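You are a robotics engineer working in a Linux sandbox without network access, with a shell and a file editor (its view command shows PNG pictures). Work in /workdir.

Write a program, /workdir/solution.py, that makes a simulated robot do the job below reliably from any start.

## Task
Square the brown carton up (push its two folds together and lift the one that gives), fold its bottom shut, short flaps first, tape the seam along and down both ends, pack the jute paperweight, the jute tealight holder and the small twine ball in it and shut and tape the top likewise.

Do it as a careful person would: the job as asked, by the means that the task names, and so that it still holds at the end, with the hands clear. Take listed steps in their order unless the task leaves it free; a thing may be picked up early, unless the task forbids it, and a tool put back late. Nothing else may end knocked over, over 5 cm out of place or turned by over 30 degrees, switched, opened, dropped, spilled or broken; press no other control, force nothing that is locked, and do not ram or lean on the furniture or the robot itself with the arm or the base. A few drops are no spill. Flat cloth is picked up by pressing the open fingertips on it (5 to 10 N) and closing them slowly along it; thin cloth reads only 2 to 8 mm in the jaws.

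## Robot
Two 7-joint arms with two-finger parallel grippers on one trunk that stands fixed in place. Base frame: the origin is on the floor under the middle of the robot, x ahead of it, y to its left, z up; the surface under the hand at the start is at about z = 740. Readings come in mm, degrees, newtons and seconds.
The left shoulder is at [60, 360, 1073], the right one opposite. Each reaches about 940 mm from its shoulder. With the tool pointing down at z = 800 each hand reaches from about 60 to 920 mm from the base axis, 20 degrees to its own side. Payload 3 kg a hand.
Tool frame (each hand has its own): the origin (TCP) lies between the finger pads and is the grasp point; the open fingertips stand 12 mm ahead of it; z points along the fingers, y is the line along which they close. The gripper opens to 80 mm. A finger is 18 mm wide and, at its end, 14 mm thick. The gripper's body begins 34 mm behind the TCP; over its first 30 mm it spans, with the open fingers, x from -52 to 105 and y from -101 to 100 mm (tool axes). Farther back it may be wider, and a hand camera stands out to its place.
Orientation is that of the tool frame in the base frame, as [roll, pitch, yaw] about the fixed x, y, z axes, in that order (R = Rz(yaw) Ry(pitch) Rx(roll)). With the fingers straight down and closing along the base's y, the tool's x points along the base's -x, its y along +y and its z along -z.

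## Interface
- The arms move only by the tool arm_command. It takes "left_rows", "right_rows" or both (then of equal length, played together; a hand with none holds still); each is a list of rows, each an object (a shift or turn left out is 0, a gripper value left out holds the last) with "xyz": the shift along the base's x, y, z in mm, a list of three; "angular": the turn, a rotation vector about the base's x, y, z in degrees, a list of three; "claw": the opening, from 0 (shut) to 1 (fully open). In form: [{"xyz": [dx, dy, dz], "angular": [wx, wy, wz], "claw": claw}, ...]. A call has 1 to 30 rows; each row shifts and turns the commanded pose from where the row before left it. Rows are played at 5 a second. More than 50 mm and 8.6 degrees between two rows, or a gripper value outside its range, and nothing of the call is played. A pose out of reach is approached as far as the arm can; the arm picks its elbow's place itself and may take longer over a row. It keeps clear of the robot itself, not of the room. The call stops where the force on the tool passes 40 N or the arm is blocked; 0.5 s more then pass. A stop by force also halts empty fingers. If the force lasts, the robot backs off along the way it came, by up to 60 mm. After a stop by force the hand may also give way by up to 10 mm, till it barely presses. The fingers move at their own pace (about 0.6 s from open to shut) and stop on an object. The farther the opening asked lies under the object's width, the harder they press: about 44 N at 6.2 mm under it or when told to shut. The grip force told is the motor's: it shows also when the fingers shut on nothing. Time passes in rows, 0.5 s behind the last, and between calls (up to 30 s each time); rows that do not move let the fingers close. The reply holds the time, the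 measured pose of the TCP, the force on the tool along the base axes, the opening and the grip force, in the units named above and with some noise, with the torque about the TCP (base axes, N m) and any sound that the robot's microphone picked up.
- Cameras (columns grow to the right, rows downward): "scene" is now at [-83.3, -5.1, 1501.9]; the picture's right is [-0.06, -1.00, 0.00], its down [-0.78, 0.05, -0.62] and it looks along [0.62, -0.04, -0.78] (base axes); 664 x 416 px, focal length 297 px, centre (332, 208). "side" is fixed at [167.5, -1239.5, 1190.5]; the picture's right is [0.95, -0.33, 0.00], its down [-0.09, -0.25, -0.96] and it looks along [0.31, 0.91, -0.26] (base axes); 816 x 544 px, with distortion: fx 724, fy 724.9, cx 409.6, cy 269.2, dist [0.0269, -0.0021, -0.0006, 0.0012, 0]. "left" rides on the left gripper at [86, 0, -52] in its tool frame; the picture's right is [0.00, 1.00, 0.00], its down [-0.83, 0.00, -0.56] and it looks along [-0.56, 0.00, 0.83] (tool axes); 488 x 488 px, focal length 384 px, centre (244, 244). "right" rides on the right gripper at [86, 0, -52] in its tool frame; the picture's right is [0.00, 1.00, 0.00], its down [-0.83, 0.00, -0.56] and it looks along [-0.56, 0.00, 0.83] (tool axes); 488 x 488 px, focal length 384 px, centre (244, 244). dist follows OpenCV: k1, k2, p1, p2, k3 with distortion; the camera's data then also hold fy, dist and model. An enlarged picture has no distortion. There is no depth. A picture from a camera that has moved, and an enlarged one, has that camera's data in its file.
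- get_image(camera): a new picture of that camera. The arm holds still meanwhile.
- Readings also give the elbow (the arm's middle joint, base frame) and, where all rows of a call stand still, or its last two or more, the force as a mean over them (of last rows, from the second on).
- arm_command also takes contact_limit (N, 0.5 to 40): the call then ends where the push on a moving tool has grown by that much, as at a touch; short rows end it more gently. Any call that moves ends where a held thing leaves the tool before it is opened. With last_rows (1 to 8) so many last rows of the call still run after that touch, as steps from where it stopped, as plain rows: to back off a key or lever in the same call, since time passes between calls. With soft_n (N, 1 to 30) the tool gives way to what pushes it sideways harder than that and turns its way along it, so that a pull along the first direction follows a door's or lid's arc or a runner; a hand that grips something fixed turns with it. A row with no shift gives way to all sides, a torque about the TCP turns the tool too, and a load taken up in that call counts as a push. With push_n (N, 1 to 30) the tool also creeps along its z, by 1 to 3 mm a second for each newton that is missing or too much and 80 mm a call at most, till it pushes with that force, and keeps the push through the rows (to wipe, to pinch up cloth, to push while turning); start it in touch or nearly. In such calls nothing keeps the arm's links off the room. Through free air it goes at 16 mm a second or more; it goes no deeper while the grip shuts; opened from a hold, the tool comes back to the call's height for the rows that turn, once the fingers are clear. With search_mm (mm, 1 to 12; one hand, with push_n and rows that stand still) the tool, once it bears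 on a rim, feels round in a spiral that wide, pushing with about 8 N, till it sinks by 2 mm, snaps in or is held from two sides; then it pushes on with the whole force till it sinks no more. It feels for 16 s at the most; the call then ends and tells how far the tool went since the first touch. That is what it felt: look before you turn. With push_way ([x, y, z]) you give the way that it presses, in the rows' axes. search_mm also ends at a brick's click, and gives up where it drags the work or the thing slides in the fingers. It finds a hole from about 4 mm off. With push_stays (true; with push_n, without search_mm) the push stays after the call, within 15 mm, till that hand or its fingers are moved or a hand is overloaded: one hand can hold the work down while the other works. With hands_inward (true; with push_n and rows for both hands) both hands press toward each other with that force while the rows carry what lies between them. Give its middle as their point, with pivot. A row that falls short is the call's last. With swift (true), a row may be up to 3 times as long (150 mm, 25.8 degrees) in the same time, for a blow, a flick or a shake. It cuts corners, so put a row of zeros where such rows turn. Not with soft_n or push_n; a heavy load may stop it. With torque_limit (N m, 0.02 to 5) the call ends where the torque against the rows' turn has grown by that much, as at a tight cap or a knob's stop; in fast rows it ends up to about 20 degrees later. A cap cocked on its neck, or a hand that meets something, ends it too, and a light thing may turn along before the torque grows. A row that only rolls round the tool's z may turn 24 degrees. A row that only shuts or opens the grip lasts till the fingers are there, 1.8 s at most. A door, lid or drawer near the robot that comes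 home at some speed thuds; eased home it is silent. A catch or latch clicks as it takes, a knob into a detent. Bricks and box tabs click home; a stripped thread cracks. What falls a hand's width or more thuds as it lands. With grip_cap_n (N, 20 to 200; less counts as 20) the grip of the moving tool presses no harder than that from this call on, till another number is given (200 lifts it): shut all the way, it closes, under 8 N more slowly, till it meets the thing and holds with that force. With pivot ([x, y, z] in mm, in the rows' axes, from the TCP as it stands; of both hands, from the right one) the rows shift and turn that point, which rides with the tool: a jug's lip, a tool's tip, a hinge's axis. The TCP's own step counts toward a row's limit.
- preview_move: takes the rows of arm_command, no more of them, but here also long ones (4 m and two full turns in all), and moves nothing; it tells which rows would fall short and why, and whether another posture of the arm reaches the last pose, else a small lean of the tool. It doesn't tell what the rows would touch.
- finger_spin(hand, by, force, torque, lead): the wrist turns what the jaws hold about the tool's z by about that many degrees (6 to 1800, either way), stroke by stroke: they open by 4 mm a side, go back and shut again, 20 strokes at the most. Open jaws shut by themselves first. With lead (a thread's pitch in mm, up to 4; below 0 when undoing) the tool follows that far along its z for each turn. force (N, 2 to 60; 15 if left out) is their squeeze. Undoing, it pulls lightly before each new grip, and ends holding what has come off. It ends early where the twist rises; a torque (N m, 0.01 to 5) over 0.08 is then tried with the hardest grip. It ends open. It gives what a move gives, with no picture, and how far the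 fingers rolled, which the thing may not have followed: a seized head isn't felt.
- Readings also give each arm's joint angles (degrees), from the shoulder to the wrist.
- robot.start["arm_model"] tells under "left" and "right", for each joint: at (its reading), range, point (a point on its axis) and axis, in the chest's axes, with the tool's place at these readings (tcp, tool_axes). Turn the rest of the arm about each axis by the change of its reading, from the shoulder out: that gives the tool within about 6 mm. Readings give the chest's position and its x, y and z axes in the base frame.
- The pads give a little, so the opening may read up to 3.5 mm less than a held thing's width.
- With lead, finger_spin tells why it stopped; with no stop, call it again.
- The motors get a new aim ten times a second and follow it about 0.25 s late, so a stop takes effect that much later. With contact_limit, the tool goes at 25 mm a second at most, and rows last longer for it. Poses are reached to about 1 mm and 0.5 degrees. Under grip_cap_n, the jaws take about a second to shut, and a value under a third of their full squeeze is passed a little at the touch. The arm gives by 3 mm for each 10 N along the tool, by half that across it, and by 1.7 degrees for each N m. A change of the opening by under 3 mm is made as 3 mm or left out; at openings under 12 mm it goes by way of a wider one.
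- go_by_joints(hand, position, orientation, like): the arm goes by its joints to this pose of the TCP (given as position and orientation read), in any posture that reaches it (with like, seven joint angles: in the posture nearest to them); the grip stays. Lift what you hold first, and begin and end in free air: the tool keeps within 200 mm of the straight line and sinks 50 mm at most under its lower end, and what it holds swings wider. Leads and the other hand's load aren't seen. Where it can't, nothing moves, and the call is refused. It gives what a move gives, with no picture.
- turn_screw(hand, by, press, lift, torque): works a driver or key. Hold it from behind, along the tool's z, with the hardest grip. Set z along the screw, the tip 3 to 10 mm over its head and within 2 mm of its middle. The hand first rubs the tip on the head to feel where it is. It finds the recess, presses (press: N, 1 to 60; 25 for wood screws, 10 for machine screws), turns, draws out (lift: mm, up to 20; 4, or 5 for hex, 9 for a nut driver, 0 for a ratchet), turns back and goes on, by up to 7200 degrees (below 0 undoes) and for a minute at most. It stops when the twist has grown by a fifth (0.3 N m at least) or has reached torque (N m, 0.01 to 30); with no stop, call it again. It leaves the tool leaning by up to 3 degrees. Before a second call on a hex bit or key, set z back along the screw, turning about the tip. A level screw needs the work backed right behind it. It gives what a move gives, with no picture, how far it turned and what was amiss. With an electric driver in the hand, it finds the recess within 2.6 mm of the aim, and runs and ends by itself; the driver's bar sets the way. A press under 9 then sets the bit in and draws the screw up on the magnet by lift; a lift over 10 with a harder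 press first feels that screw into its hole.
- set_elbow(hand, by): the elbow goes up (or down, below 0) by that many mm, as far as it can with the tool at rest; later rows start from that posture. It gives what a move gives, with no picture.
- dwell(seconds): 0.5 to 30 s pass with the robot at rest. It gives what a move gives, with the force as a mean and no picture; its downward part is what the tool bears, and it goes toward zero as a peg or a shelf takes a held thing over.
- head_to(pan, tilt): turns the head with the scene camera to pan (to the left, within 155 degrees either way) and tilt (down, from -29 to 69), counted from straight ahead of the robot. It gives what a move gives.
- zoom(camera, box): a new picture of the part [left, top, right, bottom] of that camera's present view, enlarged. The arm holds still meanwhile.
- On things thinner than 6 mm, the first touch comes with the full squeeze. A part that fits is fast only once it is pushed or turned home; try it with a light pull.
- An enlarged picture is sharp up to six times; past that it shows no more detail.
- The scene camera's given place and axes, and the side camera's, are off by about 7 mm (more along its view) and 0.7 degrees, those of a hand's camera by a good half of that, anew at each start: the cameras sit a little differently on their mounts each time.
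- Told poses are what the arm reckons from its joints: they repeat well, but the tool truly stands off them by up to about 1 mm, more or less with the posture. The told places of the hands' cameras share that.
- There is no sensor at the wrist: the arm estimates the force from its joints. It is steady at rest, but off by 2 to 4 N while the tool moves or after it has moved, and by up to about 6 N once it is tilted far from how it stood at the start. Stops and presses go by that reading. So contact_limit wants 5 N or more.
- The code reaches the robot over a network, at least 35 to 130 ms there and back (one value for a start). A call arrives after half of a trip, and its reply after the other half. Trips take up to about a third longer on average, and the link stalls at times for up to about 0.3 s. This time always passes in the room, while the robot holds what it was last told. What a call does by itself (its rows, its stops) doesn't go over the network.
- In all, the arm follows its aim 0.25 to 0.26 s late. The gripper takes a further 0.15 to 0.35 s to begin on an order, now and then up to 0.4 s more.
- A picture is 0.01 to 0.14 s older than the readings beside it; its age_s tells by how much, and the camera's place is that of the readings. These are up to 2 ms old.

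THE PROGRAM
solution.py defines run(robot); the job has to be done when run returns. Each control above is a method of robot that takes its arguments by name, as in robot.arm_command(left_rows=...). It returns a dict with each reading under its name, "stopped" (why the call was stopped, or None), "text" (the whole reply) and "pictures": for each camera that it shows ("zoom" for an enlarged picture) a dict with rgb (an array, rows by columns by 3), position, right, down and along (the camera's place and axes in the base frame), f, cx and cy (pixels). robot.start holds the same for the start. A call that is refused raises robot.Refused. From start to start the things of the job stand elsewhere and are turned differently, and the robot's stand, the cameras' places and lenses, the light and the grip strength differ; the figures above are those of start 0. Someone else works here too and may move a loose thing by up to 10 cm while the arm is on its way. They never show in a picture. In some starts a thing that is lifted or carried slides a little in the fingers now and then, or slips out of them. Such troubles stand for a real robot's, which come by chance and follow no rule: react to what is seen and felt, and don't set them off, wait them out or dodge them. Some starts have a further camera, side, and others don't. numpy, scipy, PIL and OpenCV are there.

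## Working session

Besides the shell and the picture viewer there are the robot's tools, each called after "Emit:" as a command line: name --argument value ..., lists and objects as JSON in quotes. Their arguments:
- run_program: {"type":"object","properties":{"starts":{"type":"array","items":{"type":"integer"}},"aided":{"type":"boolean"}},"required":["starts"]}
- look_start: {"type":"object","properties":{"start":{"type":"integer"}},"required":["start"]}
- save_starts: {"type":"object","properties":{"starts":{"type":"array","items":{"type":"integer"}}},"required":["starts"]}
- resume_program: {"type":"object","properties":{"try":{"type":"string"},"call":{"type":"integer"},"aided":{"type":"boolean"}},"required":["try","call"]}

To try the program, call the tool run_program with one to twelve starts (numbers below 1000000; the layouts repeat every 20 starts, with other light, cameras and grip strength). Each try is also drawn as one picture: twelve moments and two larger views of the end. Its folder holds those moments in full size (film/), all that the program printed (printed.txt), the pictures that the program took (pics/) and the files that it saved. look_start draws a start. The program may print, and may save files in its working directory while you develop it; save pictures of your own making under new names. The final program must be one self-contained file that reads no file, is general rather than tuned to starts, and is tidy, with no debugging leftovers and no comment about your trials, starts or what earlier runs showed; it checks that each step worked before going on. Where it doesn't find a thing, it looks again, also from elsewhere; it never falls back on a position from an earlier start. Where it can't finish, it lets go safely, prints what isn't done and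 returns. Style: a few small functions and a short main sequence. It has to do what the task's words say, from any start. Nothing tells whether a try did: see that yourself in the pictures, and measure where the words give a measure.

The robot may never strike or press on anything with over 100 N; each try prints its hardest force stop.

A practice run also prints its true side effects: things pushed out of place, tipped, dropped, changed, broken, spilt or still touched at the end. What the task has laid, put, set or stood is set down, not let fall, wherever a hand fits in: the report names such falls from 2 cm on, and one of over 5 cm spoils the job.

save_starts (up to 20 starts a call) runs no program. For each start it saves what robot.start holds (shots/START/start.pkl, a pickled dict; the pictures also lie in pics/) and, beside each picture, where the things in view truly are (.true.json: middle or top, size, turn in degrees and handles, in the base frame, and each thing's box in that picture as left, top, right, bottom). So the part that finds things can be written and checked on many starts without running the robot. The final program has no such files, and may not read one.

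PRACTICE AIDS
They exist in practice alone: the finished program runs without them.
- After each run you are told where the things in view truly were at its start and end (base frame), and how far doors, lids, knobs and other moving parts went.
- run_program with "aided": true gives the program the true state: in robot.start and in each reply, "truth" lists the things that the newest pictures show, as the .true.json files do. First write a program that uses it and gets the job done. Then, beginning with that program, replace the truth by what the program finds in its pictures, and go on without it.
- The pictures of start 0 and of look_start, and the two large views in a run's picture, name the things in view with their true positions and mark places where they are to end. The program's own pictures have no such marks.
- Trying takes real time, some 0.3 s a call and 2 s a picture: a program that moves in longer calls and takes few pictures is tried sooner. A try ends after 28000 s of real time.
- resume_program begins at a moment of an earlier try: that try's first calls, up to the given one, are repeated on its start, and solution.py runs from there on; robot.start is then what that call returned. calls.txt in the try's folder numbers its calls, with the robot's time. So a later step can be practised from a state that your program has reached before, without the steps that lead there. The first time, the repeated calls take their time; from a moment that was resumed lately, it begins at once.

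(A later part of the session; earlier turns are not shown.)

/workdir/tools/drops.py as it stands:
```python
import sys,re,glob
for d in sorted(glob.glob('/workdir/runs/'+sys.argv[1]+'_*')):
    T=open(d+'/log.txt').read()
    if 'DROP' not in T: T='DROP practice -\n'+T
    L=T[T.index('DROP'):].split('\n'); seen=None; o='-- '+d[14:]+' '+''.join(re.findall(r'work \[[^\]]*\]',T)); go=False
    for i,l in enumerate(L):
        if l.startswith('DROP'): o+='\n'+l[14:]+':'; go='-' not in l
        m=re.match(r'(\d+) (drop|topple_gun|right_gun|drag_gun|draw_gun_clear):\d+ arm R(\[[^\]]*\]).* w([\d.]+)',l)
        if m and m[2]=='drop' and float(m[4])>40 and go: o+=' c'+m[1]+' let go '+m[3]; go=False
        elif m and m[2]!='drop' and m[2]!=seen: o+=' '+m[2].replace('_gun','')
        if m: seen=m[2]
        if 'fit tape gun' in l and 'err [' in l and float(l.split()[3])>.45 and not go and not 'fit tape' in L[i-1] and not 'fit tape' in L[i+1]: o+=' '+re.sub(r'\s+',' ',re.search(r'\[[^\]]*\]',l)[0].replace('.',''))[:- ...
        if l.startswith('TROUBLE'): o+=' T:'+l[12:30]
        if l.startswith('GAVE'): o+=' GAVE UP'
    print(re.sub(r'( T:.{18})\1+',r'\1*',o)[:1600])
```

```bash
cd /workdir && cat final/b_fit.py final/b_eyes.py
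```

```text
# ---------------------------------------------------------------- outlines in pictures

def hue(*weights):
    """What makes a thing stand out from its ground, as weights on log red, green and blue."""
    return lambda logs: logs @ np.float32(weights)


RED, GREEN, BROWN, GREY = hue(3, -3, 0), hue(-2, 3, -1), hue(4, 0, -4), hue(-4, 0, 4)
WOOD, LIT_WOOD, ORANGE = hue(8, -12, 4), hue(9.3, -12, 4), hue(0, 4, -4)
LIGHT, DARK, PINK = hue(1, 4, -2), hue(-1, -4, 2), hue(4, -6, 2)


def card(logs):
    """Yellower than the table, but not as orange as the roll of tape."""
    return hue(-4, 12, -8)(logs) - 2 * np.maximum(0, BROWN(logs) - 4.5)


def prism(corners, bottom, top):
    return np.array([(x, y, z) for z in (bottom, top) for x, y in corners], float)


def block(length, width, bottom, top, x=0, y=0):
    return prism([(x + a * length / 2, y + b * width / 2) for a in (-1, 1) for b in (-1, 1)], bottom, top)


def drum(radius, bottom, top, x=0, y=0):
    return prism([(x, y) + radius * lean(X, Y, angle)[:2] for angle in range(0, 360, 20)], bottom, top)


class Shape:
    """Convex parts whose corners lie at `fixed` plus an arm that turns from `start` to `towards`.

    Parts of another tint are a shape of their own, `rest`.
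    """

    def __init__(self, name, tint, *fixed, start=0, towards=0, good_fit=0.33, rest=None):
        self.name, self.tint, self.good_fit, self.rest = name, tint, good_fit, rest
        self.fixed, self.start, self.towards = np.vstack(fixed), start, towards
        self.parts = np.split(np.arange(len(self.fixed)), np.cumsum([len(part) for part in fixed])[:-1])

    def corners(self, states):
        """The corners in the base frame for each state (x, y, z, yaw, angle of the arms)."""
        local = self.fixed + lean(self.start, self.towards, states[:, 4, None, None])
        return local @ Rotation.from_euler("z", states[:, 3:4], degrees=True).inv().as_matrix() + states[:, None, :3]


class View:
    """A picture, with its camera put right by `offset` along the camera's own axes."""

    def __init__(self, picture, offset=(0, 0, 0)):
        self.axes = vec(picture["right"], picture["down"], picture["along"])
        self.eye = picture["position"] + vec(*offset) @ self.axes
        self.focal, self.centre = picture["f"], vec(picture["cx"], picture["cy"]) - 0.5
        self.rgb = np.float32(picture["rgb"])

    def project(self, points):
        local = (points - self.eye) @ self.axes.T
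        return local[..., :2] / np.maximum(local[..., 2:], 1) * self.focal + self.centre

    def tinted(self, tint, blur):
        return cv2.GaussianBlur(tint(np.log(self.rgb + 6)), (0, 0), blur)

    @staticmethod
    def sample(image, pixels):
        return cv2.remap(image, np.float32(pixels), None, cv2.INTER_LINEAR, borderValue=np.nan)

    def contrast(self, shape, states, reach):
        """For each state, how well its outline parts the shape's tint from the ground, from -1 to 1."""
        pixels = self.project(shape.corners(states))
        hulls = [part[cv2.convexHull(np.float32(pixels[0, part]), returnPoints=False)[:, 0]] for part in shape.parts]
        starts, ends = np.concatenate(hulls), np.concatenate([np.roll(hull, -1) for hull in hulls])
        lengths = np.linalg.norm(pixels[0, ends] - pixels[0, starts], axis=1)
        spots = np.interp(np.arange(0.5, 160) / 160 * lengths.sum(), np.r_[0, lengths.cumsum()], range(len(starts) + 1))
        edge = spots.astype(int)
        runs = pixels[:, ends[edge]] - pixels[:, starts[edge]]
        points = pixels[:, starts[edge]] + runs * (spots - edge)[:, None]
        inward = runs[..., ::-1] * (-reach, reach) / (np.linalg.norm(runs, axis=2, keepdims=True) + 1e-6)
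        image = self.tinted(shape.tint, reach / 2)
        steps = self.sample(image, points + inward) - self.sample(image, points - inward)
        outer = [all(cv2.pointPolygonTest(np.float32(pixels[0, hull]), point, True) < 1 for hull in hulls)
                 for point in points[0]]
        scores = np.nan_to_num(np.tanh(steps[:, outer])).mean(axis=1)
        return (scores + self.contrast(shape.rest, states, reach)) / 2 if shape.rest else scores

    def fit(self, shape, guess, spread):
        """The state within `spread` of the guess whose outline fits best, and how well it does."""
        random, guess, spread = np.random.default_rng(0), vec(*guess), vec(*spread)
        size = np.ptp(shape.fixed, axis=0)[:2].max()
        reach = min(spread[0] / 5, size / 6, 20) * self.focal / np.linalg.norm(guess[:3] - self.eye)
        states = guess + random.uniform(-1, 1, (15000, 5)) * spread * np.repeat([0, 0.25, 1], [1, 2999, 12000])[:, None]
        for turn in range(20):
            scores = self.contrast(shape, states, max(2.0, reach * 0.75 ** turn))
            best = states[np.argsort(-scores)[:40]]
            base, plus, minus = best[random.integers(40, size=(3, 600))]
            states = np.vstack([best, np.clip(base + 0.8 * (plus - minus), guess - spread, guess + spread)])
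        return best[0], scores.max()


def lying_tube(name):
    """The carton on a long wall, flat or opened; its arms are the short walls."""
    walls = np.repeat([0, SHORT + 1], 4)[:, None]
    return Shape(name, card, block(LONG + 1, WALL + 2 * FLAP, 0, 7), start=walls * X, towards=walls * Z)


def open_tube(rim):
    """The standing carton with its upper flaps up; its arms are the short walls."""
    walls = np.tile([-FLANK, FLANK], 4)[:, None]
    return Shape("open carton", card, block(2 * END, 0, TABLE - rim, FLAP - 1), start=walls * X, towards=walls * Y)


def folded_box(rim):
    """The standing carton with its upper short flaps folded in; its arms are the long flaps."""
    sides = np.repeat([0, 0, 0, -1, 0, 1], 4)[:, None]
    return Shape("folded carton", card, block(2 * END, 2 * FLANK, TABLE - rim, 1),
                 *(block(LONG, 3, 0, 0, y=87 * side) for side in (-1, 1)),
                 start=FLAP * abs(sides) * Z, towards=-FLAP * sides * Y)


def gun_on_edge(pitch, height):
    """The gun standing with its nose down by `pitch`; the origin lies `height` under the middle of its roll."""
    stand = shift(z=height) @ spin(Y, pitch) @ spin(X, 90) @ shift(-76.7, -27)
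    tape = (carried(stand, part) for part in (drum(53, -24, 24, 76.7, 27), drum(13, -24, 24, *ROLLER[:2])))
    return Shape("tape gun", RED, carried(stand, HANDLE), good_fit=0.45, rest=Shape("tape", ORANGE, *tape))


FLAT, LYING = lying_tube("flat carton"), lying_tube("opened carton")
HANDLE = block(128, 22, -14, 14, -50)
GUN = Shape("tape gun", RED, HANDLE, drum(37, 27, 27, 76.7, 27), good_fit=0.45)
OVERTURNED = Shape("tape gun", RED, HANDLE, drum(10, 20, 20, 24, -54) * (3.2, 1, 1), good_fit=0.45)
ON_EDGE = (gun_on_edge(-6, 29), gun_on_edge(132, 22))
BOARD = Shape("board", GREY, block(150, 300, 0, 9))
PAPERWEIGHT = Shape("jute paperweight", LIGHT, block(100, 54, 14, 32), rest=Shape("flower", PINK, drum(16, 33, 33)))
HOLDER = Shape("jute tealight holder", DARK, drum(21.5, 40, 40), rest=Shape("rim", LIGHT, drum(27.5, 12, 40)))
BALL = Shape("small twine ball", GREEN, np.vstack([drum(27, 15, 27), drum(17, 3, 39)]), good_fit=0.24)


# ---------------------------------------------------------------- finding things

HAND_CAMERA = rigid((86, 0, -52), np.column_stack([Y, lean(-X, -Z, 34), lean(Z, -X, 34)]))
# The table that carton and hands need: half widths (second row) by the distance ahead of or behind the middle.
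FLAT_ROOM = [85, 95, 145, 160], [252, 227, 227, -300]
WORK_ROOM = [35, 45, 95, 150, 160], [240, 152, 130, 45, -300]


def state_of(pose, angle=0):
    return vec(*pose[:3, 3], yaw_of(pose), angle)


def top_of(shape, state):
    corners = shape.corners(state[None])[0]
    return vec(*(corners.min(axis=0) + corners.max(axis=0))[:2] / 2, corners[:, 2].max())


class Eyes:
    """Finds things with the cameras, and keeps where they were last seen or put."""

    def __init__(self, arms):
        self.arms, self.offsets = arms, {camera: (0, 0, 0) for camera in HANDS + ("scene",)}
        self.carton = self.gun_home = self.board = self.flat_place = self.work = None
        self.angle, self.flaps, self.things = 2, None, {}

    def view(self, camera):
        return View(self.arms.call("get_image", camera=camera)["pictures"][camera], self.offsets[camera])

    def look(self, hand, target, distance, tilt=12, bearing=0):
        """A hand's picture of a point, from the robot's side of it or `bearing` degrees left of that.

        What is too far off for this `tilt` is seen more from the side.
        """
        self.arms.park(*set(HANDS) - {hand})
        back = lean(-X, Y, bearing)
        for slant in range(tilt, tilt + 25, 3):
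            up, down = lean(Z, back, slant), lean(-back, Z, slant)
            camera = rigid(target + distance * up, np.column_stack([np.cross(up, down), down, -up]))
            pose = camera @ np.linalg.inv(HAND_CAMERA)
            if np.linalg.norm(carried(pose, WRIST) - SHOULDER[hand]) < REACH:
                break
        if slant > tilt: log("   slant", hand, tilt, slant)
        self.arms.go(hand, pose, jaws=80, exact=False)
        self.arms.settle(hand)
        return self.view(hand)

    def search(self, shape, guess, turn, bend=0):
        """Look for a thing all round a guess with the head's camera."""
        for pan in (0, 25, -25):
            self.arms.call("head_to", pan=pan, tilt=52)
            state, score = self.view("scene").fit(shape, guess, (280, 280, 0, turn, bend))
            if score > shape.good_fit:
                return state
        raise Trouble(f"the {shape.name} was not found")

    def find(self, hand, shape, pose, angle=0, turn=25, bend=0, **viewpoint):
        """The pose and the angle of a thing, from a hand's picture that has it in the middle."""
        guess = state_of(pose, angle)
        for _ in range(4):
            view = self.look(hand, top_of(shape, guess), **viewpoint)
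            state, score = view.fit(shape, guess, (110, 110, 5, turn, bend))
            state[2] = guess[2]
            if score < shape.good_fit:
                self.arms.park(hand)
                state = self.search(shape, guess, turn, bend)
            elif np.linalg.norm(state[:2] - guess[:2]) < 35:
                return place(*state[:4]), state[4]
            guess = state
        raise Trouble(f"the {shape.name} could not be made out")

    def calibrate(self, hand, shape, pose, angle=0):
        """Learn how a hand's camera sits on its mount from three views of a thing of known height."""
        guess, self.offsets[hand] = state_of(pose, angle), (0, 0, 0)
        views = [self.look(hand, top_of(shape, guess), 400, bearing=bearing) for bearing in (-45, 0, 45)]
        seen = np.concatenate([view.fit(shape, guess, (45, 45, 18, 8, 0))[0][:3] - guess[2] * Z for view in views])
        effects = np.vstack([np.column_stack([-view.axes.T, X, Y]) for view in views])
        answer, _, _, strengths = np.linalg.lstsq(effects, seen, rcond=None)
        log("   strengths", strengths * 10)
        require(strengths.min() > 0.3, f"the {hand} camera's views were too much alike")
        require(abs(effects @ answer - seen).max() < 4, f"the {hand} camera's views did not agree")
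        self.offsets[hand] = answer[:3]
        self.arms.park(hand)
        return place(*answer[3:], *guess[2:4])

    def survey(self):
        """Find the carton, the gun and the board, and choose the places to work at."""
        self.arms.park(*HANDS)
        self.carton, self.gun_home, board = (place(*self.search(shape, guess, turn)[:4]) for shape, guess, turn in (
            (FLAT, (560, -120, TABLE, -90, 2), 45), (GUN, (520, -570, GUN_HEIGHT, 0, 0), 45),
            (BOARD, (580, 230, TABLE, 0, 0), 90)))
        self.board = self.calibrate(LEFT, BOARD, board)
        self.board = self.find(LEFT, BOARD, self.board, distance=400)[0]
        self.arms.park(LEFT)
        self.carton = self.calibrate(RIGHT, FLAT, self.carton, 2)
        self.things = dict.fromkeys((PAPERWEIGHT, HOLDER, BALL), self.board @ shift(z=9))
        self.gun_home = self.gun()[0]
        middle = (self.carton @ shift(85))[:3, 3]
        edge = self.table_edge(middle)
        x = max(385, edge + np.interp(edge, [420, 500], [80, 62]))
        y = np.interp(x, [400, 500, 505], [-170, -230, -150])
        self.work = place(x, self.free_spot(x, y, WORK_ROOM)[0], TABLE, -90)
        nearest = max(edge + 45, 375)
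        choices = np.arange(nearest, max(nearest + 1, min(middle[0] - 25, 460)), 5)
        x = max(choices, key=lambda x: min(self.free_spot(x, 0, FLAT_ROOM)[1], 10) + x / 10)
        self.flat_place = place(x, self.free_spot(x, middle[1], FLAT_ROOM)[0], TABLE, -90) @ shift(-85)

    def table_edge(self, middle):
        """The x of the table's near edge, where the wood begins on both sides of the flat carton."""
        view = self.look(RIGHT, middle - 100 * X, 480)
        grid = middle + np.array([[(x, y, 0) for y in np.r_[-300:-210:3, 212:300:3]] for x in range(-350, -40, 2)])
        ahead, behind = view.project(grid + 4 * X), view.project(grid - 4 * X)
        wood, lit = view.tinted(WOOD, 1.5), view.tinted(LIT_WOOD, 1.5)
        steps = np.minimum(view.sample(lit, ahead) - view.sample(lit, behind),
                           view.sample(wood, ahead) - view.sample(wood, view.project(middle[None, None] + 30 * Y)))
        steps = np.nan_to_num(np.tanh(steps)).mean(axis=1)
        require(steps.max() > 0.2, "the table's edge was not found")
        return grid[steps.argmax(), 0, 0]

    def free_spot(self, x, y, room):
        """The y nearest to the one given that leaves the room between gun and board, and the play there."""
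        corners = BOARD.fixed[[0, 1, 3, 2]]
        board = carried(self.board, np.vstack(np.linspace(corners, np.roll(corners, 1, axis=0), 60)))
        gun = carried(self.gun_home, [*drum(53, 0, 0, 76.7, 27), *np.linspace((-116, 11, 0), (194, -13, 0), 30)])
        right = max(gun[:, 1] + np.interp(abs(gun[:, 0] - x) - 20, *room))
        left = min(board[:, 1] - np.interp(abs(board[:, 0] - x), *room))
        middle = (left + right) / 2
        return np.clip(y, min(right, middle), max(left, middle)), left - right

    def flat(self):
        self.carton = self.find(RIGHT, FLAT, self.carton, 2, distance=420)[0]
        return self.carton

    def lying(self):
        self.carton, self.angle = self.find(LEFT, LYING, shift(z=TABLE - self.carton[2, 3]) @ self.carton, self.angle,
                                            bend=80, distance=380, tilt=30, bearing=60)
        return self.carton

    def open_box(self, hand=LEFT, bend=0):
        self.carton, self.angle = self.find(hand, open_tube(self.carton[2, 3]), self.carton, self.angle,
                                            bend=bend, distance=320)
        return self.carton

    def shut_box(self):
        self.carton, self.flaps = self.find(LEFT, folded_box(self.carton[2, 3]), place(*self.carton[:3, 3], -120),
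                                            self.flaps, turn=70, bend=30, distance=340)
        return self.carton

    def tape_on(self, box, spots):
        """Whether these spots of the carton's right half, and their twins on the left, differ from the card beside."""
        contrasts = []
        for hand in HANDS:
            view = self.look(hand, carried(box, 60 * SIDE[hand] * X), 300, 42, -80 * SIDE[hand])
            logs, points = view.tinted(lambda logs: logs, 2), np.array([spots]) * (SIDE[hand], 1, 1)
            near, left, right, far = (view.sample(logs, view.project(carried(box, points + v * Y)))[0]
                                      for v in (-42, -8, 8, 42))
            contrasts += list(np.linalg.norm(left + right - near - far, axis=1) / 2)
        self.arms.park(RIGHT)
        log("   tape", (100 * np.array(contrasts)).astype(int))
        return not np.any(np.array(contrasts) < 0.22)

    def gun(self):
        """The gun's pose, and the shape that it shows: GUN as it is needed, else OVERTURNED or one ON_EDGE."""
        for leftwards in (0, 220, 440):
            guess = state_of(shift(y=leftwards) @ self.gun_home)
            for distance in (540, 460, 400):
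                view = self.look(RIGHT, top_of(GUN, guess), distance)
                fits = [(*view.fit(shape, guess, (distance / 2, distance / 2, 0, 180, 0)), shape)
                        for shape in (GUN, OVERTURNED, *ON_EDGE)]
                guess, score, shape = max(fits, key=lambda fit: fit[1])
                if score > 0.8:
                    break
            if score > shape.good_fit:
                return self.find(RIGHT, shape, place(*guess[:4]), distance=330)[0], shape
        raise Trouble("the tape gun was not found")

    def thing(self, shape):
        """Where a thing to be packed is, facing away from the left shoulder as far as its shape lets it."""
        spot = self.things[shape][:3, 3]
        bearing = np.degrees(np.arctan2(*(spot - SHOULDER[LEFT])[1::-1]))
        pose = self.find(LEFT, shape, place(*spot, bearing), turn=90 * (shape is PAPERWEIGHT), distance=280, tilt=20)[0]
        pose[2, 3] = TABLE + 9 * np.all(abs((np.linalg.inv(self.board) @ pose)[:2, 3]) < (80, 155))
        self.things[shape] = pose
        return pose
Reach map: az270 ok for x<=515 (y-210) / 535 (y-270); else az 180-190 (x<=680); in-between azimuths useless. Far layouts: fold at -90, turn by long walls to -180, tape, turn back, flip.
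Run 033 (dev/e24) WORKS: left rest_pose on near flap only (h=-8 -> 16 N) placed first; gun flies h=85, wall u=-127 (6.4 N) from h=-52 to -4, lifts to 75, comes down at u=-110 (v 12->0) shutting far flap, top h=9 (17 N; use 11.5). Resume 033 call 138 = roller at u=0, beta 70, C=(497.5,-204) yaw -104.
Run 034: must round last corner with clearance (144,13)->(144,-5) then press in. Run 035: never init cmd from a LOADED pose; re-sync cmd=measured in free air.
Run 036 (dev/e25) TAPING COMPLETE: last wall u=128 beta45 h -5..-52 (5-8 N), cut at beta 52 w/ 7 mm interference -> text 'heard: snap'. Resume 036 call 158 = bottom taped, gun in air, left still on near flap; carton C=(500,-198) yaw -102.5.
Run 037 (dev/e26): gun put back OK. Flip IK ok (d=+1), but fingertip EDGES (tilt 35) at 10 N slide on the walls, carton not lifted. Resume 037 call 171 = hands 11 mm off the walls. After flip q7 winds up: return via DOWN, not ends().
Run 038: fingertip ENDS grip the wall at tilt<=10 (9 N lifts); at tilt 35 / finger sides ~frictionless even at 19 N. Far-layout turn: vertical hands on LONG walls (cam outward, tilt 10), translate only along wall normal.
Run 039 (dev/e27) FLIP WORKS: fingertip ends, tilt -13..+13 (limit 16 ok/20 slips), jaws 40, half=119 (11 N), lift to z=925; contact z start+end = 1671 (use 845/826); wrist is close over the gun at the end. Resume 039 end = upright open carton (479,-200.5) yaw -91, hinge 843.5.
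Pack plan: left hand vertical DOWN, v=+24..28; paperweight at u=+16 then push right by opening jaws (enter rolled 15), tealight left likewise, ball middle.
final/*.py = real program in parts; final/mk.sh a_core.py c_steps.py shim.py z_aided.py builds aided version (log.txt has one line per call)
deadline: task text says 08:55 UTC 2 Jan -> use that
## context after 073
074 sweep 11/12 (46 failed: left wrist near right shoulder at carton y=-287 -> hold point shifted left). look() slants when out of reach; calibrate checks singular values; first wall +3.5 mm inward.
log lines to strip for final: "slant", "strengths", "tape" in b_eyes.py
089: resume of 088_start96 diverged at call ~140 (replay not faithful; cause unknown). New: grip_on/draw_clear/5 attempts, turn_over descent at 129 (untested)
090: planting test (z_exp) failed: jute things beside carton not found; start113 = REAL failure in square_up (2 force stops)
091: square_up retry reworked (push_left in stand_up), jute models by brightness; z_exp = abort + plant test
093: square_up retry = press flat again (6/6 recovered); draw_clear to 108; grip slants (least,10,30). dev/final_093. Starts used also 103,108
094 (123-134) 11/12: 132 weak grip 19.7 tape not stuck on first wall -> twist loop till 'rip' (095 ok); 128 hold too light -> press firm
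096 (135-142,145,148,150,152) 12/12; sources dev/final_096
final build: final/fin.sh (strips log lines)
- 098 sweep 12/12 (aided). 099/100: resumes of 097_206 (neighbour-aware holds) and 097_205 (far drag) OK. z_exp3.py = drop the gun on purpose.
104: old gun route restored; final build dev/final_104, unaided from 210
104: unaided 210-219 10/10 (tape views checked, tools/tapeviews.py)
105: unaided 220-229 9/10 (221: gun slipped twice, landed beside carton at 321,-375). Same build as 104 -> 19/20, criterion met
106: experiment z_exp3 (drops; draw_gun_clear new, unverified). Safe final = dev/final_104/solution.py
106: 40/50 deliberate drops recovered with draw_gun_clear (old route 17/22, inward 23/28)
```

```bash
cd /workdir && python3 tools/drops.py 106 | cut -c1-420; ls runs | tail -14
```

```text
-- 106_start161 work [ 385. -170.]
0 0.34 old: c252 let go [442 -484 1023] [385 -582 766 25] drag [407 -501 766 -0]
1 0.47 in: c322 let go [492 -477 1062] [361 -412 766 -59] draw_clear T:arm was stopped (s [361 -412 766 -59] draw_clear [408 -496 766 -59] drag [407 -499 766 -1]
2 0.84 old: c439 let go [402 -464 1173] [339 -380 776 -3] draw_clear [296 -453 766 -13] drag [407 -499 766 -1]
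3 1.02 in: c538 let go [577 -466 1184] [375 -497 766 -25] drag [407 -499 766 -0]
4 0.59 old: c610 let go [512 -466 1098] [343 -388 770 -7] [343 -388 770 -7] draw_clear T:right hand fell sh [345 -388 770 -7] [344 -388 770 -7] draw_clear T:right hand fell sh [344 -364 774 0] draw_clear T:right hand fell sh [337 -364 776 -1] draw_clear T:right hand fell sh [338 -364 776 -1] draw_clear T:right hand fell sh GAVE UP
-- 106_start162 work [ 385.  -156.1]
0 0.39 old: c255 let go [450 -429 1041] [337 -541 766 18] drag [433 -420 766 -6]
1 0.93 in: c325 let go [514 -436 1194] [456 -296 770 -151] draw_clear T:arm was stopped (s [456 -296 769 -151] draw_clear T:arm was stopped (s [456 -297 768 -151] draw_clear [435 -418 768 -150] drag [432 -416 766 -61] drag [435 -419 766 -7]
2 0.4 old: c488 let go [448 -426 1043] [390 -464 767 23] drag [433 -418 766 -6]
3 0.84 in: c559 let go [518 -430 1167] [532 -290 766 -113] draw_clear [436 -418 768 -114] T:hand met the gun [437 -418 766 -114] T:hand met the gun [437 -418 767 -114] T:hand met the gun [437 -418 766 -114] T:hand met the gun [437 -418 766 -114] T:hand met the gun GAVE UP
-- 106_start163 work [ 385. -170.]
0 0.77 old: c256 let go [416 -502 1154] [409 -365 766 -23] draw_clear [453 -637 766 -22] drag [456 -634 766 1] right [518 -657 767 -28] drag [458 -649 768 1]
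1 0.34 in: c406 let go [518 -583 1020] [426 -669 766 56] drag [455 -646 766 2] right [519 -658 769 -30] drag [459 -650 770 1]
2 0.92 old: c530 let go [400 -473 1199] [370 -425 766 80] topple [408 -716 766 -28] drag [457 -650 768 -1]
3 0.74 in: T:arm was stopped (s draw_clear T:arm was stopped (s drag right drag c789 let go [526 -501 1139] [466 -358 766 -21] draw_clear [462 -639 766 -23] drag [455 -634 766 1] right [518 -658 768 -28] drag [458 -649 769 1]
4 1.04 old: c939 let go [398 -445 1221] [402 -436 766 89] topple [422 -737 767 -11] drag [459 -650 767 1]
5 0.57 in: c1034 let go [529 -534 1087] [379 -302 766 -2] draw_clear T:arm was stopped (s [444 -578 766 -4] drag [455 -636 766 1] right [519 -657 767 -30] drag [458 -650 767 0]
6 0.93 old: c1195 let go [421 -463 1201] [398 -401 766 94] topple [419 -741 766 -17] drag [456 -649 770 1]
-- 106_start164 work [ 456.9 -204.1]
0 0.92 old: c280 let go [472 -504 1198] [515 -462 766 106] topple [539 -681 766 -11] drag [561 -598 766 0]
1 1.13 in: c375 let go [577 -505 1164] [656 -352 766 -97] draw_clear [611 -609 766 -128] drag [561 -593 766 -35] drag [558 -594 766 1] right [622 -607 766 -29] drag [562 -597 766 1]
2 0.73 old: c545 let go [506 -520 1141] [439 -368 766 -20] draw_clear [551 -578 768 -22] drag [559 -595 768 1] right [623 -608 766 -28] drag [562 -597 766 0]
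3 0.88 in: c692 let go [576 -503 1166] [392 -485 766 -50] drag [562 -597 766 0]
4 0.53 old: c764 let go [540 -538 1078] [469 -364 770 6] [470 -360 770 8] [469 -362 770 7] [470 -364 770 6] T:tape gun could not [470 -360 770 8] [470 -367 770 5] [470 -365 770 6] [470 -362 770 7] T:tape gun could not [470 -360 770 8] [468 -356 770 10] [470 -361 770 8] [469 -363 770 7] T:tape gun could not [470 -365 770 6] [469 -362 770 7] [470 -366 770 6] [469 -360 770 8] T:tape gun could not [470 -363 770 6] [470 -
-- 106_start165 work [ 582.4 -166.1]
0 0.77 in: c302 let go [661 -482 1147] [827 -356 766 -115] drag [572 -638 766 -22] drag [568 -636 767 2] right [633 -653 766 -29] drag [713 -641 767 0]
1 0.31 in: c444 let go [727 -578 1013] [689 -608 767 -9] drag [723 -641 766 0]
2 1.12 in: c514 let go [615 -415 1210] [809 -480 766 -136] drag [571 -635 766 -43] drag [568 -635 766 1] right T:arm was stopped (s [558 -593 766 -8] drag [570 -636 766 2] right [631 -651 766 -30] drag [725 -640 766 -0]
3 0.34 in: c710 let go [733 -573 1021] [666 -593 766 -2] drag [726 -640 767 -0]
4 0.59 in: T:arm was stopped (s c844 let go [695 -524 1095] [734 -312 766 -6] draw_clear [572 -624 766 -11] right [630 -651 767 -30] drag [725 -639 766 0]
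5 0.85 in: c965 let go [655 -480 1169] [863 -396 766 -103] T:right hand fell sh [872 -410 766 -107] T:right hand fell sh [914 -323 766 71] T:right hand fell sh [890 -418 766 -102] T:right hand fell sh [914 -300 766 82] T:right hand fell sh GAVE UP
-- 106_start166 work [ 385. -271.]
0 0.66 old: c294 let go [438 -573 1121] [256 -415 766 -6] draw_clear T:arm was stopped (s [314 -465 767 -6] draw_clear T:arm was stopped (s [309 -462 766 -5] draw_clear [469 -596 766 -5] right [534 -597 766 -20] drag [472 -599 766 12]
1 0.73 in: T:arm was stopped (s draw_clear T:arm was stopped (s drag right drag c646 let go [523 -561 1134] [427 -428 776 18] draw_clear [371 -543 766 4] drag [473 -599 766 12]
2 1.06 old: c741 let go [394 -539 1220] T:tape gun was not f* GAVE UP
-- 106_start167 work [ 385. -170.]
0 0.47 old: c254 let go [456 -508 1063] [360 -332 766 0] draw_clear [456 -546 766 0] right [518 -561 766 -30] drag [457 -549 766 -0]
1 0.56 in: c379 let go [518 -497 1084] [408 -306 766 -2] draw_clear T:arm was stopped (s [425 -383 766 -2] draw_clear [461 -546 766 -2] right [518 -561 766 -29] drag [459 -550 767 0]
2 0.9 old: c535 let go [406 -465 1192] [420 -404 776 108] topple [442 -591 767 -56] drag [457 -550 766 -0]
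3 0.32 in: c629 let go [521 -517 1016] [553 -630 769 -2] topple [507 -649 766 -10] drag [454 -538 766 0] right [517 -560 767 -31] drag [458 -551 766 0]
4 0.65 old: c770 let go [446 -488 1116] [299 -299 766 -7] draw_clear [454 -545 766 -7] right [516 -561 767 -30] drag [457 -548 766 -1]
5 0.38 in: c892 let go [524 -509 1034] [457 -572 766 15]
6 0.78 old: c946 let go [432 -477 1155] [344 -420 766 25] drag [454 -538 766 -0] right [516 -558 767 -30] drag [458 -551 766 0]
-- 106_start169 work [ 501.5 -206.4]
0 0.28 in: c256 let go [631 -522 1003] [593 -629 766 27] drag [563 -519 766 6] right [629 -538 766 -24] drag [593 -534 766 6]
1 1.03 in: c375 let go [601 -505 1144] [532 -424 766 9] draw_clear [546 -510 767 6] right T:arm was stopped (s T:tape gun was not f* GAVE UP
-- 106_start170 work [ 540.9 -150. ]
0 1.1 in: c299 let go [576 -425 1211] [719 -254 766 -149] draw_clear [657 -579 766 -148] drag [655 -581 766 -58] drag [657 -581 766 -10]
1 0.31 in: c411 let go [675 -538 1015] [591 -580 766 -0] drag [657 -581 766 -10]
2 0.86 in: c482 let go [606 -467 1173] [854 -300 766 57] drag T:tape gun was not f* GAVE UP
-- 106_start171 work [ 385. -170.]
0 0.54 old: c256 let go [446 -474 1083] [303 -301 766 -7] draw_clear [449 -487 766 -7] right T:arm was stopped (s [475 -608 766 32] drag [452 -492 766 -23]
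1 0.4 in: c382 let go [517 -475 1036] [373 -325 766 7] draw_clear [448 -489 766 6] drag [451 -489 766 -20] right [504 -522 766 -54] drag [451 -493 766 -23]
2 0.44 old: c527 let go [458 -475 1056] [268 -511 766 -3] drag [452 -492 766 -23]
3 1.14 in: c597 let go [508 -415 1210] [650 -273 766 -82] T:hand met the gun [662 -271 766 -83] T:hand met the gun [673 -268 766 -85] T:hand met the gun [685 -263 766 -87] T:hand met the gun [698 -261 766 -91] T:hand met the gun GAVE UP
-- 106_start172 work [ 385. -170.]
0 0.77 old: c258 let go [408 -481 1154] [371 -344 766 -25] draw_clear [405 -543 766 -24] drag [404 -533 766 0] right [465 -556 767 -29] drag [407 -547 766 1]
1 0.79 in: T:arm was stopped (s c460 let go [516 -477 1152] [405 -333 766 -2] draw_clear [412 -361 766 -13] draw_clear [408 -546 766 -12] right [468 -557 766 -29] drag [407 -548 766 0]
2 0.58 old: c606 let go [433 -494 1096] [202 -399 766 24] T:right hand fell sh [201 -400 766 24] T:right hand fell sh [202 -399 766 24] T:right hand fell sh [202 -399 766 24] T:right hand fell sh [201 -399 766 24] T:right hand fell sh GAVE UP
-- 106_start177 work [ 452.8 -201.7]
0 1.14 old: c260 let go [453 -459 1218] T:tape gun was not f* GAVE UP
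105_start228
105_start229
106_start161
106_start162
106_start163
106_start164
106_start165
106_start166
106_start167
106_start169
106_start170
106_start171
106_start172
106_start177
```

```bash
cd /workdir && d=$(ls -d runs/106_*170); grep -n -E "drag_gun|fit tape gun|TROUBLE|DROP|thud|release_gun" $d/log.txt | tail -32 | cut -c1-200; cat final/shim.py | head -80
```

```text
1024:   fit tape gun 0.16 [ 387. -602.  770.   84.    0.] err 
1025:   fit tape gun 0.14 [ 494. -718.  770.  -87.    0.] err 
1026:   fit tape gun 0.13 [ 487. -704.  770.  -90.    0.] err 
1030:   fit tape gun 0.14 [ 478. -715.  770.  -92.    0.] err 
1031:   fit tape gun 0.14 [ 365. -579.  770.   84.    0.] err 
1032:   fit tape gun 0.13 [ 492. -716.  770.  -87.    0.] err 
1033:   fit tape gun 0.11 [ 479. -675.  770.  -97.    0.] err 
1037:   fit tape gun 0.22 [ 927. -242.  770. -112.    0.] err 
1038:   fit tape gun 0.23 [ 920. -289.  770. -103.    0.] err 
1039:   fit tape gun 0.15 [ 927. -306.  770.  -89.    0.] err 
1040:   fit tape gun 0.19 [ 920. -327.  770.  169.    0.] err 
1045:   fit tape gun 0.21 [ 911. -135.  770. -105.    0.] err 
1046:   fit tape gun 0.20 [ 944. -212.  770.  -68.    0.] err 
1047:   fit tape gun 0.14 [ 928. -243.  770.  -87.    0.] err 
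1048:   fit tape gun 0.18 [ 882. -219.  770. -121.    0.] err 
1053:   fit tape gun 0.21 [ 918. -137.  770. -112.    0.] err 
1054:   fit tape gun 0.18 [ 929. -107.  770.  -51.    0.] err 
1055:   fit tape gun 0.12 [ 944. -333.  770.  -89.    0.] err 
1056:   fit tape gun 0.14 [ 909. -200.  770. -188.    0.] err 
1060:   fit tape gun 0.21 [ 915. -136.  770. -113.    0.] err 
1061:   fit tape gun 0.21 [ 921. -295.  770.  119.    0.] err 
1062:   fit tape gun 0.16 [ 922. -323.  770.  131.    0.] err 
1063:   fit tape gun 0.18 [ 887. -301.  770.  148.    0.] err 
1068:   fit tape gun 0.21 [ 917. -137.  770. -112.    0.] err 
1069:   fit tape gun 0.20 [ 953. -249.  770.  -69.    0.] err 
1070:   fit tape gun 0.13 [ 938. -300.  770.  -89.    0.] err 
1071:   fit tape gun 0.16 [ 903. -311.  770. -212.    0.] err 
1076:   fit tape gun 0.19 [ 917. -137.  770. -111.    0.] err 
1077:   fit tape gun 0.19 [ 953. -250.  770.  -69.    0.] err 
1078:   fit tape gun 0.12 [ 938. -301.  770.  -93.    0.] err 
1079:   fit tape gun 0.11 [ 878. -164.  770. -127.    0.] err 
1080:TROUBLE the tape gun was not found


# ---------------------------------------------------------------- practice only
import sys as _sys
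np.set_printoptions(precision=1, suppress=True, linewidth=200)
def log(*a):
    with open('log.txt','a') as f: print(*a,file=f)
TRUTH={}; NEW={}; COUNT=[0]
def angles():
    o=' '.join(''.join(w[0] for w in n.split()[2:]).replace('f','F',1 if n.split()[2]=='front' else 0)+f'={t["now"]:.0f}' for n,t in sorted(NEW.items()) if 'now' in t and n.startswith('brown') and abs(t['now'])>=3 and abs(t['now']-90)>1.5 and 'back wall' not in n and 'left wall' not in n)
    c=NEW.get('brown carton')
    o+=''.join(' %s%s'%(n.split()[1][:3],np.array(NEW[n]['centre']).astype(int)) for n in (t.name for t in THINGS) if n in NEW and NEW[n]['centre'][1]<-40 and NEW[n]['centre'][2]<800)
    return o+(' C%s y%.0f t%.0f'%(np.array(c['centre']).astype(int),c['yaw'],c['tilt']) if c else '')
_call=Arms.call
def call(self,control,**k):
    COUNT[0]+=1
    try: r=_call(self,control,**k)
    except Trouble as e: log(COUNT[0],'REFUSED',control,k.get('hand'),np.array(k.get('position',0)).round(),str(e)[19:90]); raise
    if r.get('truth'):
        for t in r['truth']:
            o=TRUTH.get(t['name'])
            if o and 'centre' in t and not t['name'].startswith('brown') and np.linalg.norm(vec(*t['centre'])-o['centre'])>4 and not (self.holds(LEFT) or self.holds(RIGHT)): log('   MOVED',t['name'],vec(*o['centre']).round(),vec(*t['centre']).round(),'yaw',round(t['yaw']))
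        NEW.clear(); NEW.update({t['name']:t for t in r['truth']}); TRUTH.update(NEW)
    f=_sys._getframe(1); st=[]
    while f and f.f_code.co_name!='run':
        if not f.f_code.co_name.startswith('<') and not isinstance(f.f_locals.get('self'),Arms): st.append(f'{f.f_code.co_name}:{f.f_lineno}')
        f=f.f_back
    hs=[h for h in HANDS if h+'_rows' in k or k.get('hand')==h] if control!='dwell' else HANDS
    o=' '.join(f'{h[0].upper()}{self.pose(h)[:3,3].round().astype(int)} F{self.force(h).round().astype(int)} w{self.width(h):.1f}' for h in hs)
    t=r.get('text',''); ex=(' HEARD '+t.split('heard:')[1].split('\n')[0][:30] if 'heard:' in t else '')+(' STOP '+r['stopped'][:90] if r.get('stopped') else '')
    log(' '.join(f'{COUNT[0]} {st[0] if st else ""} {control[:3]} {o} | {angles()}{ex}'.split()).replace('[ ','['))
    with open('joints.txt','a') as f: print(COUNT[0],self.readings['left_joint angles'],self.readings['right_joint angles'],file=f)
    return r
Arms.call=call
_press=Arms.press
def press(self,*a,**k):
    d=_press(self,*a,**k); log('   pressed %.1f'%d,'g',self.readings[a[0]+'_gripper_force'],'T',(vec(*self.readings[a[0]+'_wrist_torque'])*100).astype(int)); return d
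Arms.press=press


def true_state(shape,state):
    n=shape.name; c=NEW.get('brown carton'); rw=NEW.get('brown carton right wall') or NEW.get('brown carton left wall')
    if n=='flat carton' and 'brown carton back wall' in NEW:
        t=NEW['brown carton back wall']; V=-unit(vec(*t['axis'][:2],0)); return state_of(place(*t['centre'][:2],TABLE,np.degrees(np.arctan2(-V[0],V[1])))@shift(-170),2)
    if n=='opened carton' and c and rw: return vec(*c['centre'][:2],TABLE,c['yaw'],rw['now'])
    if n in('open carton','folded carton') and c and rw:
        return state_of(place(*c['centre'][:2],state[2],c['yaw'])@rigid(lean(X,Y,rw['now'])*87)@shift(y=0 if state[2]>900 else -174),rw['now'] if n[0]=='o' else state[4])
    if n=='tape gun' and 'red tape gun' in NEW:
        g=NEW['red tape gun']; return state_of(place(*g['centre'][:2],GUN_HEIGHT,g['yaw'])@shift(-41.5,-17))
    t=NEW.get({'board':'project board'}.get(n,n))
    if t: return vec(*t['centre'][:2],state[2],t['yaw'] if n in('board','jute paperweight') else state[3],0)
_fit=View.fit
def fit(self,shape,guess,spread):
    st,sc=_fit(self,shape,guess,spread); t=true_state(shape,vec(*guess)); e=''
    if t is not None:
        e=st-t; e[3]=(e[3]+90)%180-90
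    log('   fit',shape.name,'%.2f'%sc,st.round(),'err',e)
    with open('fits.txt','a') as f: print(COUNT[0],repr(shape.name),list(map(float,guess)),list(map(float,spread)),st.tolist(),None if t is None else t.tolist(),self.eye.tolist(),int(self.rgb.sum(dtype=float)),sep='|',file=f)
    return st,sc
View.fit=fit
def keep(eyes):
    eyes.new=1
    import pickle; pickle.dump({k:(v if k!='things' else {s.name:p for s,p in v.items()}) for k,v in vars(eyes).items() if k!='arms'},open('eyes_%d.pkl'%COUNT[0],'wb'))
def resumed(robot,path):
    import pickle; arms=Arms(robot); eyes=Eyes(arms); d=pickle.loads(path); vars(eyes).update(d)
    eyes.flaps=d.get('flaps') or None
    if 'new' not in d: eyes.gun_home=eyes.gun_home@shift(-182,33); eyes.new=1
    pass; eyes.things={s:d['things'][s.name] for s in THINGS}
    return arms,eyes
def rest(arms,eyes,begin=0,end=99):
    for i,(name,st) in list(enumerate(STEPS))[begin:end]:
        log('== step',i,'at call',COUNT[0]); keep(eyes)
        if not attempt(arms,eyes,st): log('GAVE UP',i); print('GAVE UP',i); return
        if i==0: log('   offsets',eyes.offsets[LEFT],eyes.offsets[RIGHT],'work',eyes.work[:2,3],'flat',(eyes.flat_place@shift(85))[:2,3])
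    log('== end at call',COUNT[0]); keep(eyes); return True
_let_go=let_go
def let_go(arms):
    log('TROUBLE',_sys.exc_info()[1]); _let_go(arms)
```

```bash
cd /workdir && d=$(ls -d runs/106_*170); n=$(grep -n '^482 ' $d/log.txt | cut -d: -f1); sed -n "$n,+85p" $d/log.txt | grep -v "fit tape gun 0.[0-3]" | cut -c1-170 | grep -v -E "^[0-9]+ (view|look)" | head -50; ls $d | head -20; cat $d/printed.txt | tail -5
```

```text
482 drop:1270 arm R[606 -467 1173] F[-2 -5 1] w60.2 | bbf=50 C[477 -113 876] y-146 t90 HEARD thud
483 drop:1271 dwe L[512 -95 906] F[1 -1 12] w80.0 R[606 -467 1173] F[-2 -4 1] w60.2 | bbf=50 C[477 -113 876] y-146 t90
484 put_gun_back:969 dwe L[512 -95 906] F[1 -1 11] w80.0 R[606 -467 1173] F[-2 -4 1] w60.2 | bbf=50 C[477 -113 876] y-146 t90
485 put_gun_back:977 arm R[606 -467 1173] F[-2 -4 1] w60.2 | bbf=50 C[477 -113 876] y-146 t90
486 put_gun_back:977 go_ R[350 -600 1080] F[1 0 1] w60.2 | bbf=50 C[477 -113 876] y-146 t90
487 put_gun_back:977 arm R[351 -599 1080] F[1 0 1] w60.2 | bbf=50 C[477 -113 876] y-146 t90
488 put_gun_back:969 dwe L[512 -95 906] F[0 -1 12] w80.0 R[350 -599 1080] F[1 0 1] w60.2 | bbf=50 C[477 -113 876] y-146 t90
489 tape:1021 arm L[506 -49 1077] F[1 0 -1] w80.0 | bbf=50 Fbf=53 lbf=88 rbf=88 C[480 -114 876] y-146 t90
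490 tape:1022 arm L[507 -50 1079] F[1 0 -2] w80.0 | bbf=50 Fbf=53 lbf=88 rbf=88 C[480 -114 876] y-146 t90
491 tape:1022 go_ L[350 600 1080] F[0 0 -2] w80.0 | bbf=50 rbf=88 C[480 -114 876] y-146 t90
492 tape:1022 arm L[350 600 1080] F[1 1 -2] w80.0 | bbf=50 rbf=88 C[480 -114 876] y-146 t90
   MOVED red tape gun [ 636. -447. 1144.] [ 759. -420.  767.] yaw -123
   slant right 12 27
   fit tape gun 0.49 [ 842. -315.  770.   55.    0.] err 
   slant right 12 24
   slant right 12 30
   fit tape gun 0.51 [ 850. -298.  770.   58.    0.] err [82.3 77.6  0.   0.7  0. ]
   slant right 12 30
   fit tape gun 0.51 [ 854. -300.  766.   57.    0.] err [86.6 76.1 -4.9  0.5  0. ]
514 grasp_gun:824 arm R[817 -357 818] F[0 -1 2] w44.2 | bbf=50 Fbf=53 lbf=88 rbf=88 C[480 -114 876] y-146 t90
515 grasp_gun:825 arm R[818 -356 777] F[0 -1 3] w44.2 | bbf=50 lbf=88 rbf=88 C[480 -114 876] y-146 t90
516 grasp_gun:826 arm R[818 -356 773] F[0 -1 2] w44.2 | bbf=50 lbf=88 rbf=88 C[480 -114 876] y-146 t90
517 grasp_gun:827 arm R[818 -356 773] F[0 -1 2] w22.1 | bbf=50 lbf=88 rbf=88 C[480 -114 876] y-146 t90
518 grasp_gun:828 dwe L[350 600 1080] F[0 1 -1] w80.0 R[818 -356 773] F[0 -1 3] w22.1 | bbf=50 lbf=88 rbf=88 C[480 -114 876] y-146 t90
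519 drag_gun:871 arm R[502 -567 778] F[-1 2 3] w22.1 | bbf=50 rbf=88 C[480 -114 876] y-146 t90
520 release_gun:833 arm R[502 -567 779] F[0 1 0] w44.2 | bbf=50 rbf=88 C[480 -114 876] y-146 t90 HEARD thud STOP stopped in row 1 (right hand): the force on the tool pass
521 release_gun:833 arm R[502 -567 779] F[0 0 0] w44.2 | bbf=50 rbf=88 C[480 -114 876] y-146 t90
522 release_gun:834 arm R[491 -565 828] F[1 0 0] w44.2 | bbf=50 Fbf=53 lbf=88 rbf=88 C[480 -114 876] y-146 t90
523 release_gun:835 arm R[491 -566 1082] F[2 0 0] w44.2 | bbf=50 Fbf=53 rbf=88 C[480 -114 876] y-146 t90
524 release_gun:835 go_ R[350 -600 1080] F[2 0 1] w44.2 | bbf=50 rbf=88 C[480 -114 876] y-146 t90
525 release_gun:835 arm R[350 -600 1080] F[1 -1 1] w44.2 | bbf=50 rbf=88 C[480 -114 876] y-146 t90
calls.txt
eyes_1.pkl
eyes_137.pkl
eyes_180.pkl
eyes_195.pkl
eyes_237.pkl
eyes_309.pkl
eyes_421.pkl
eyes_492.pkl
eyes_52.pkl
film
film.png
fits.txt
joints.txt
log.txt
pics
printed.txt
solution.py
Trouble: the tape gun was not found.
Trouble: the tape gun was not found.
Trouble: the tape gun was not found.
Trouble: the tape gun was not found.
Trouble: the tape gun was not found.
```

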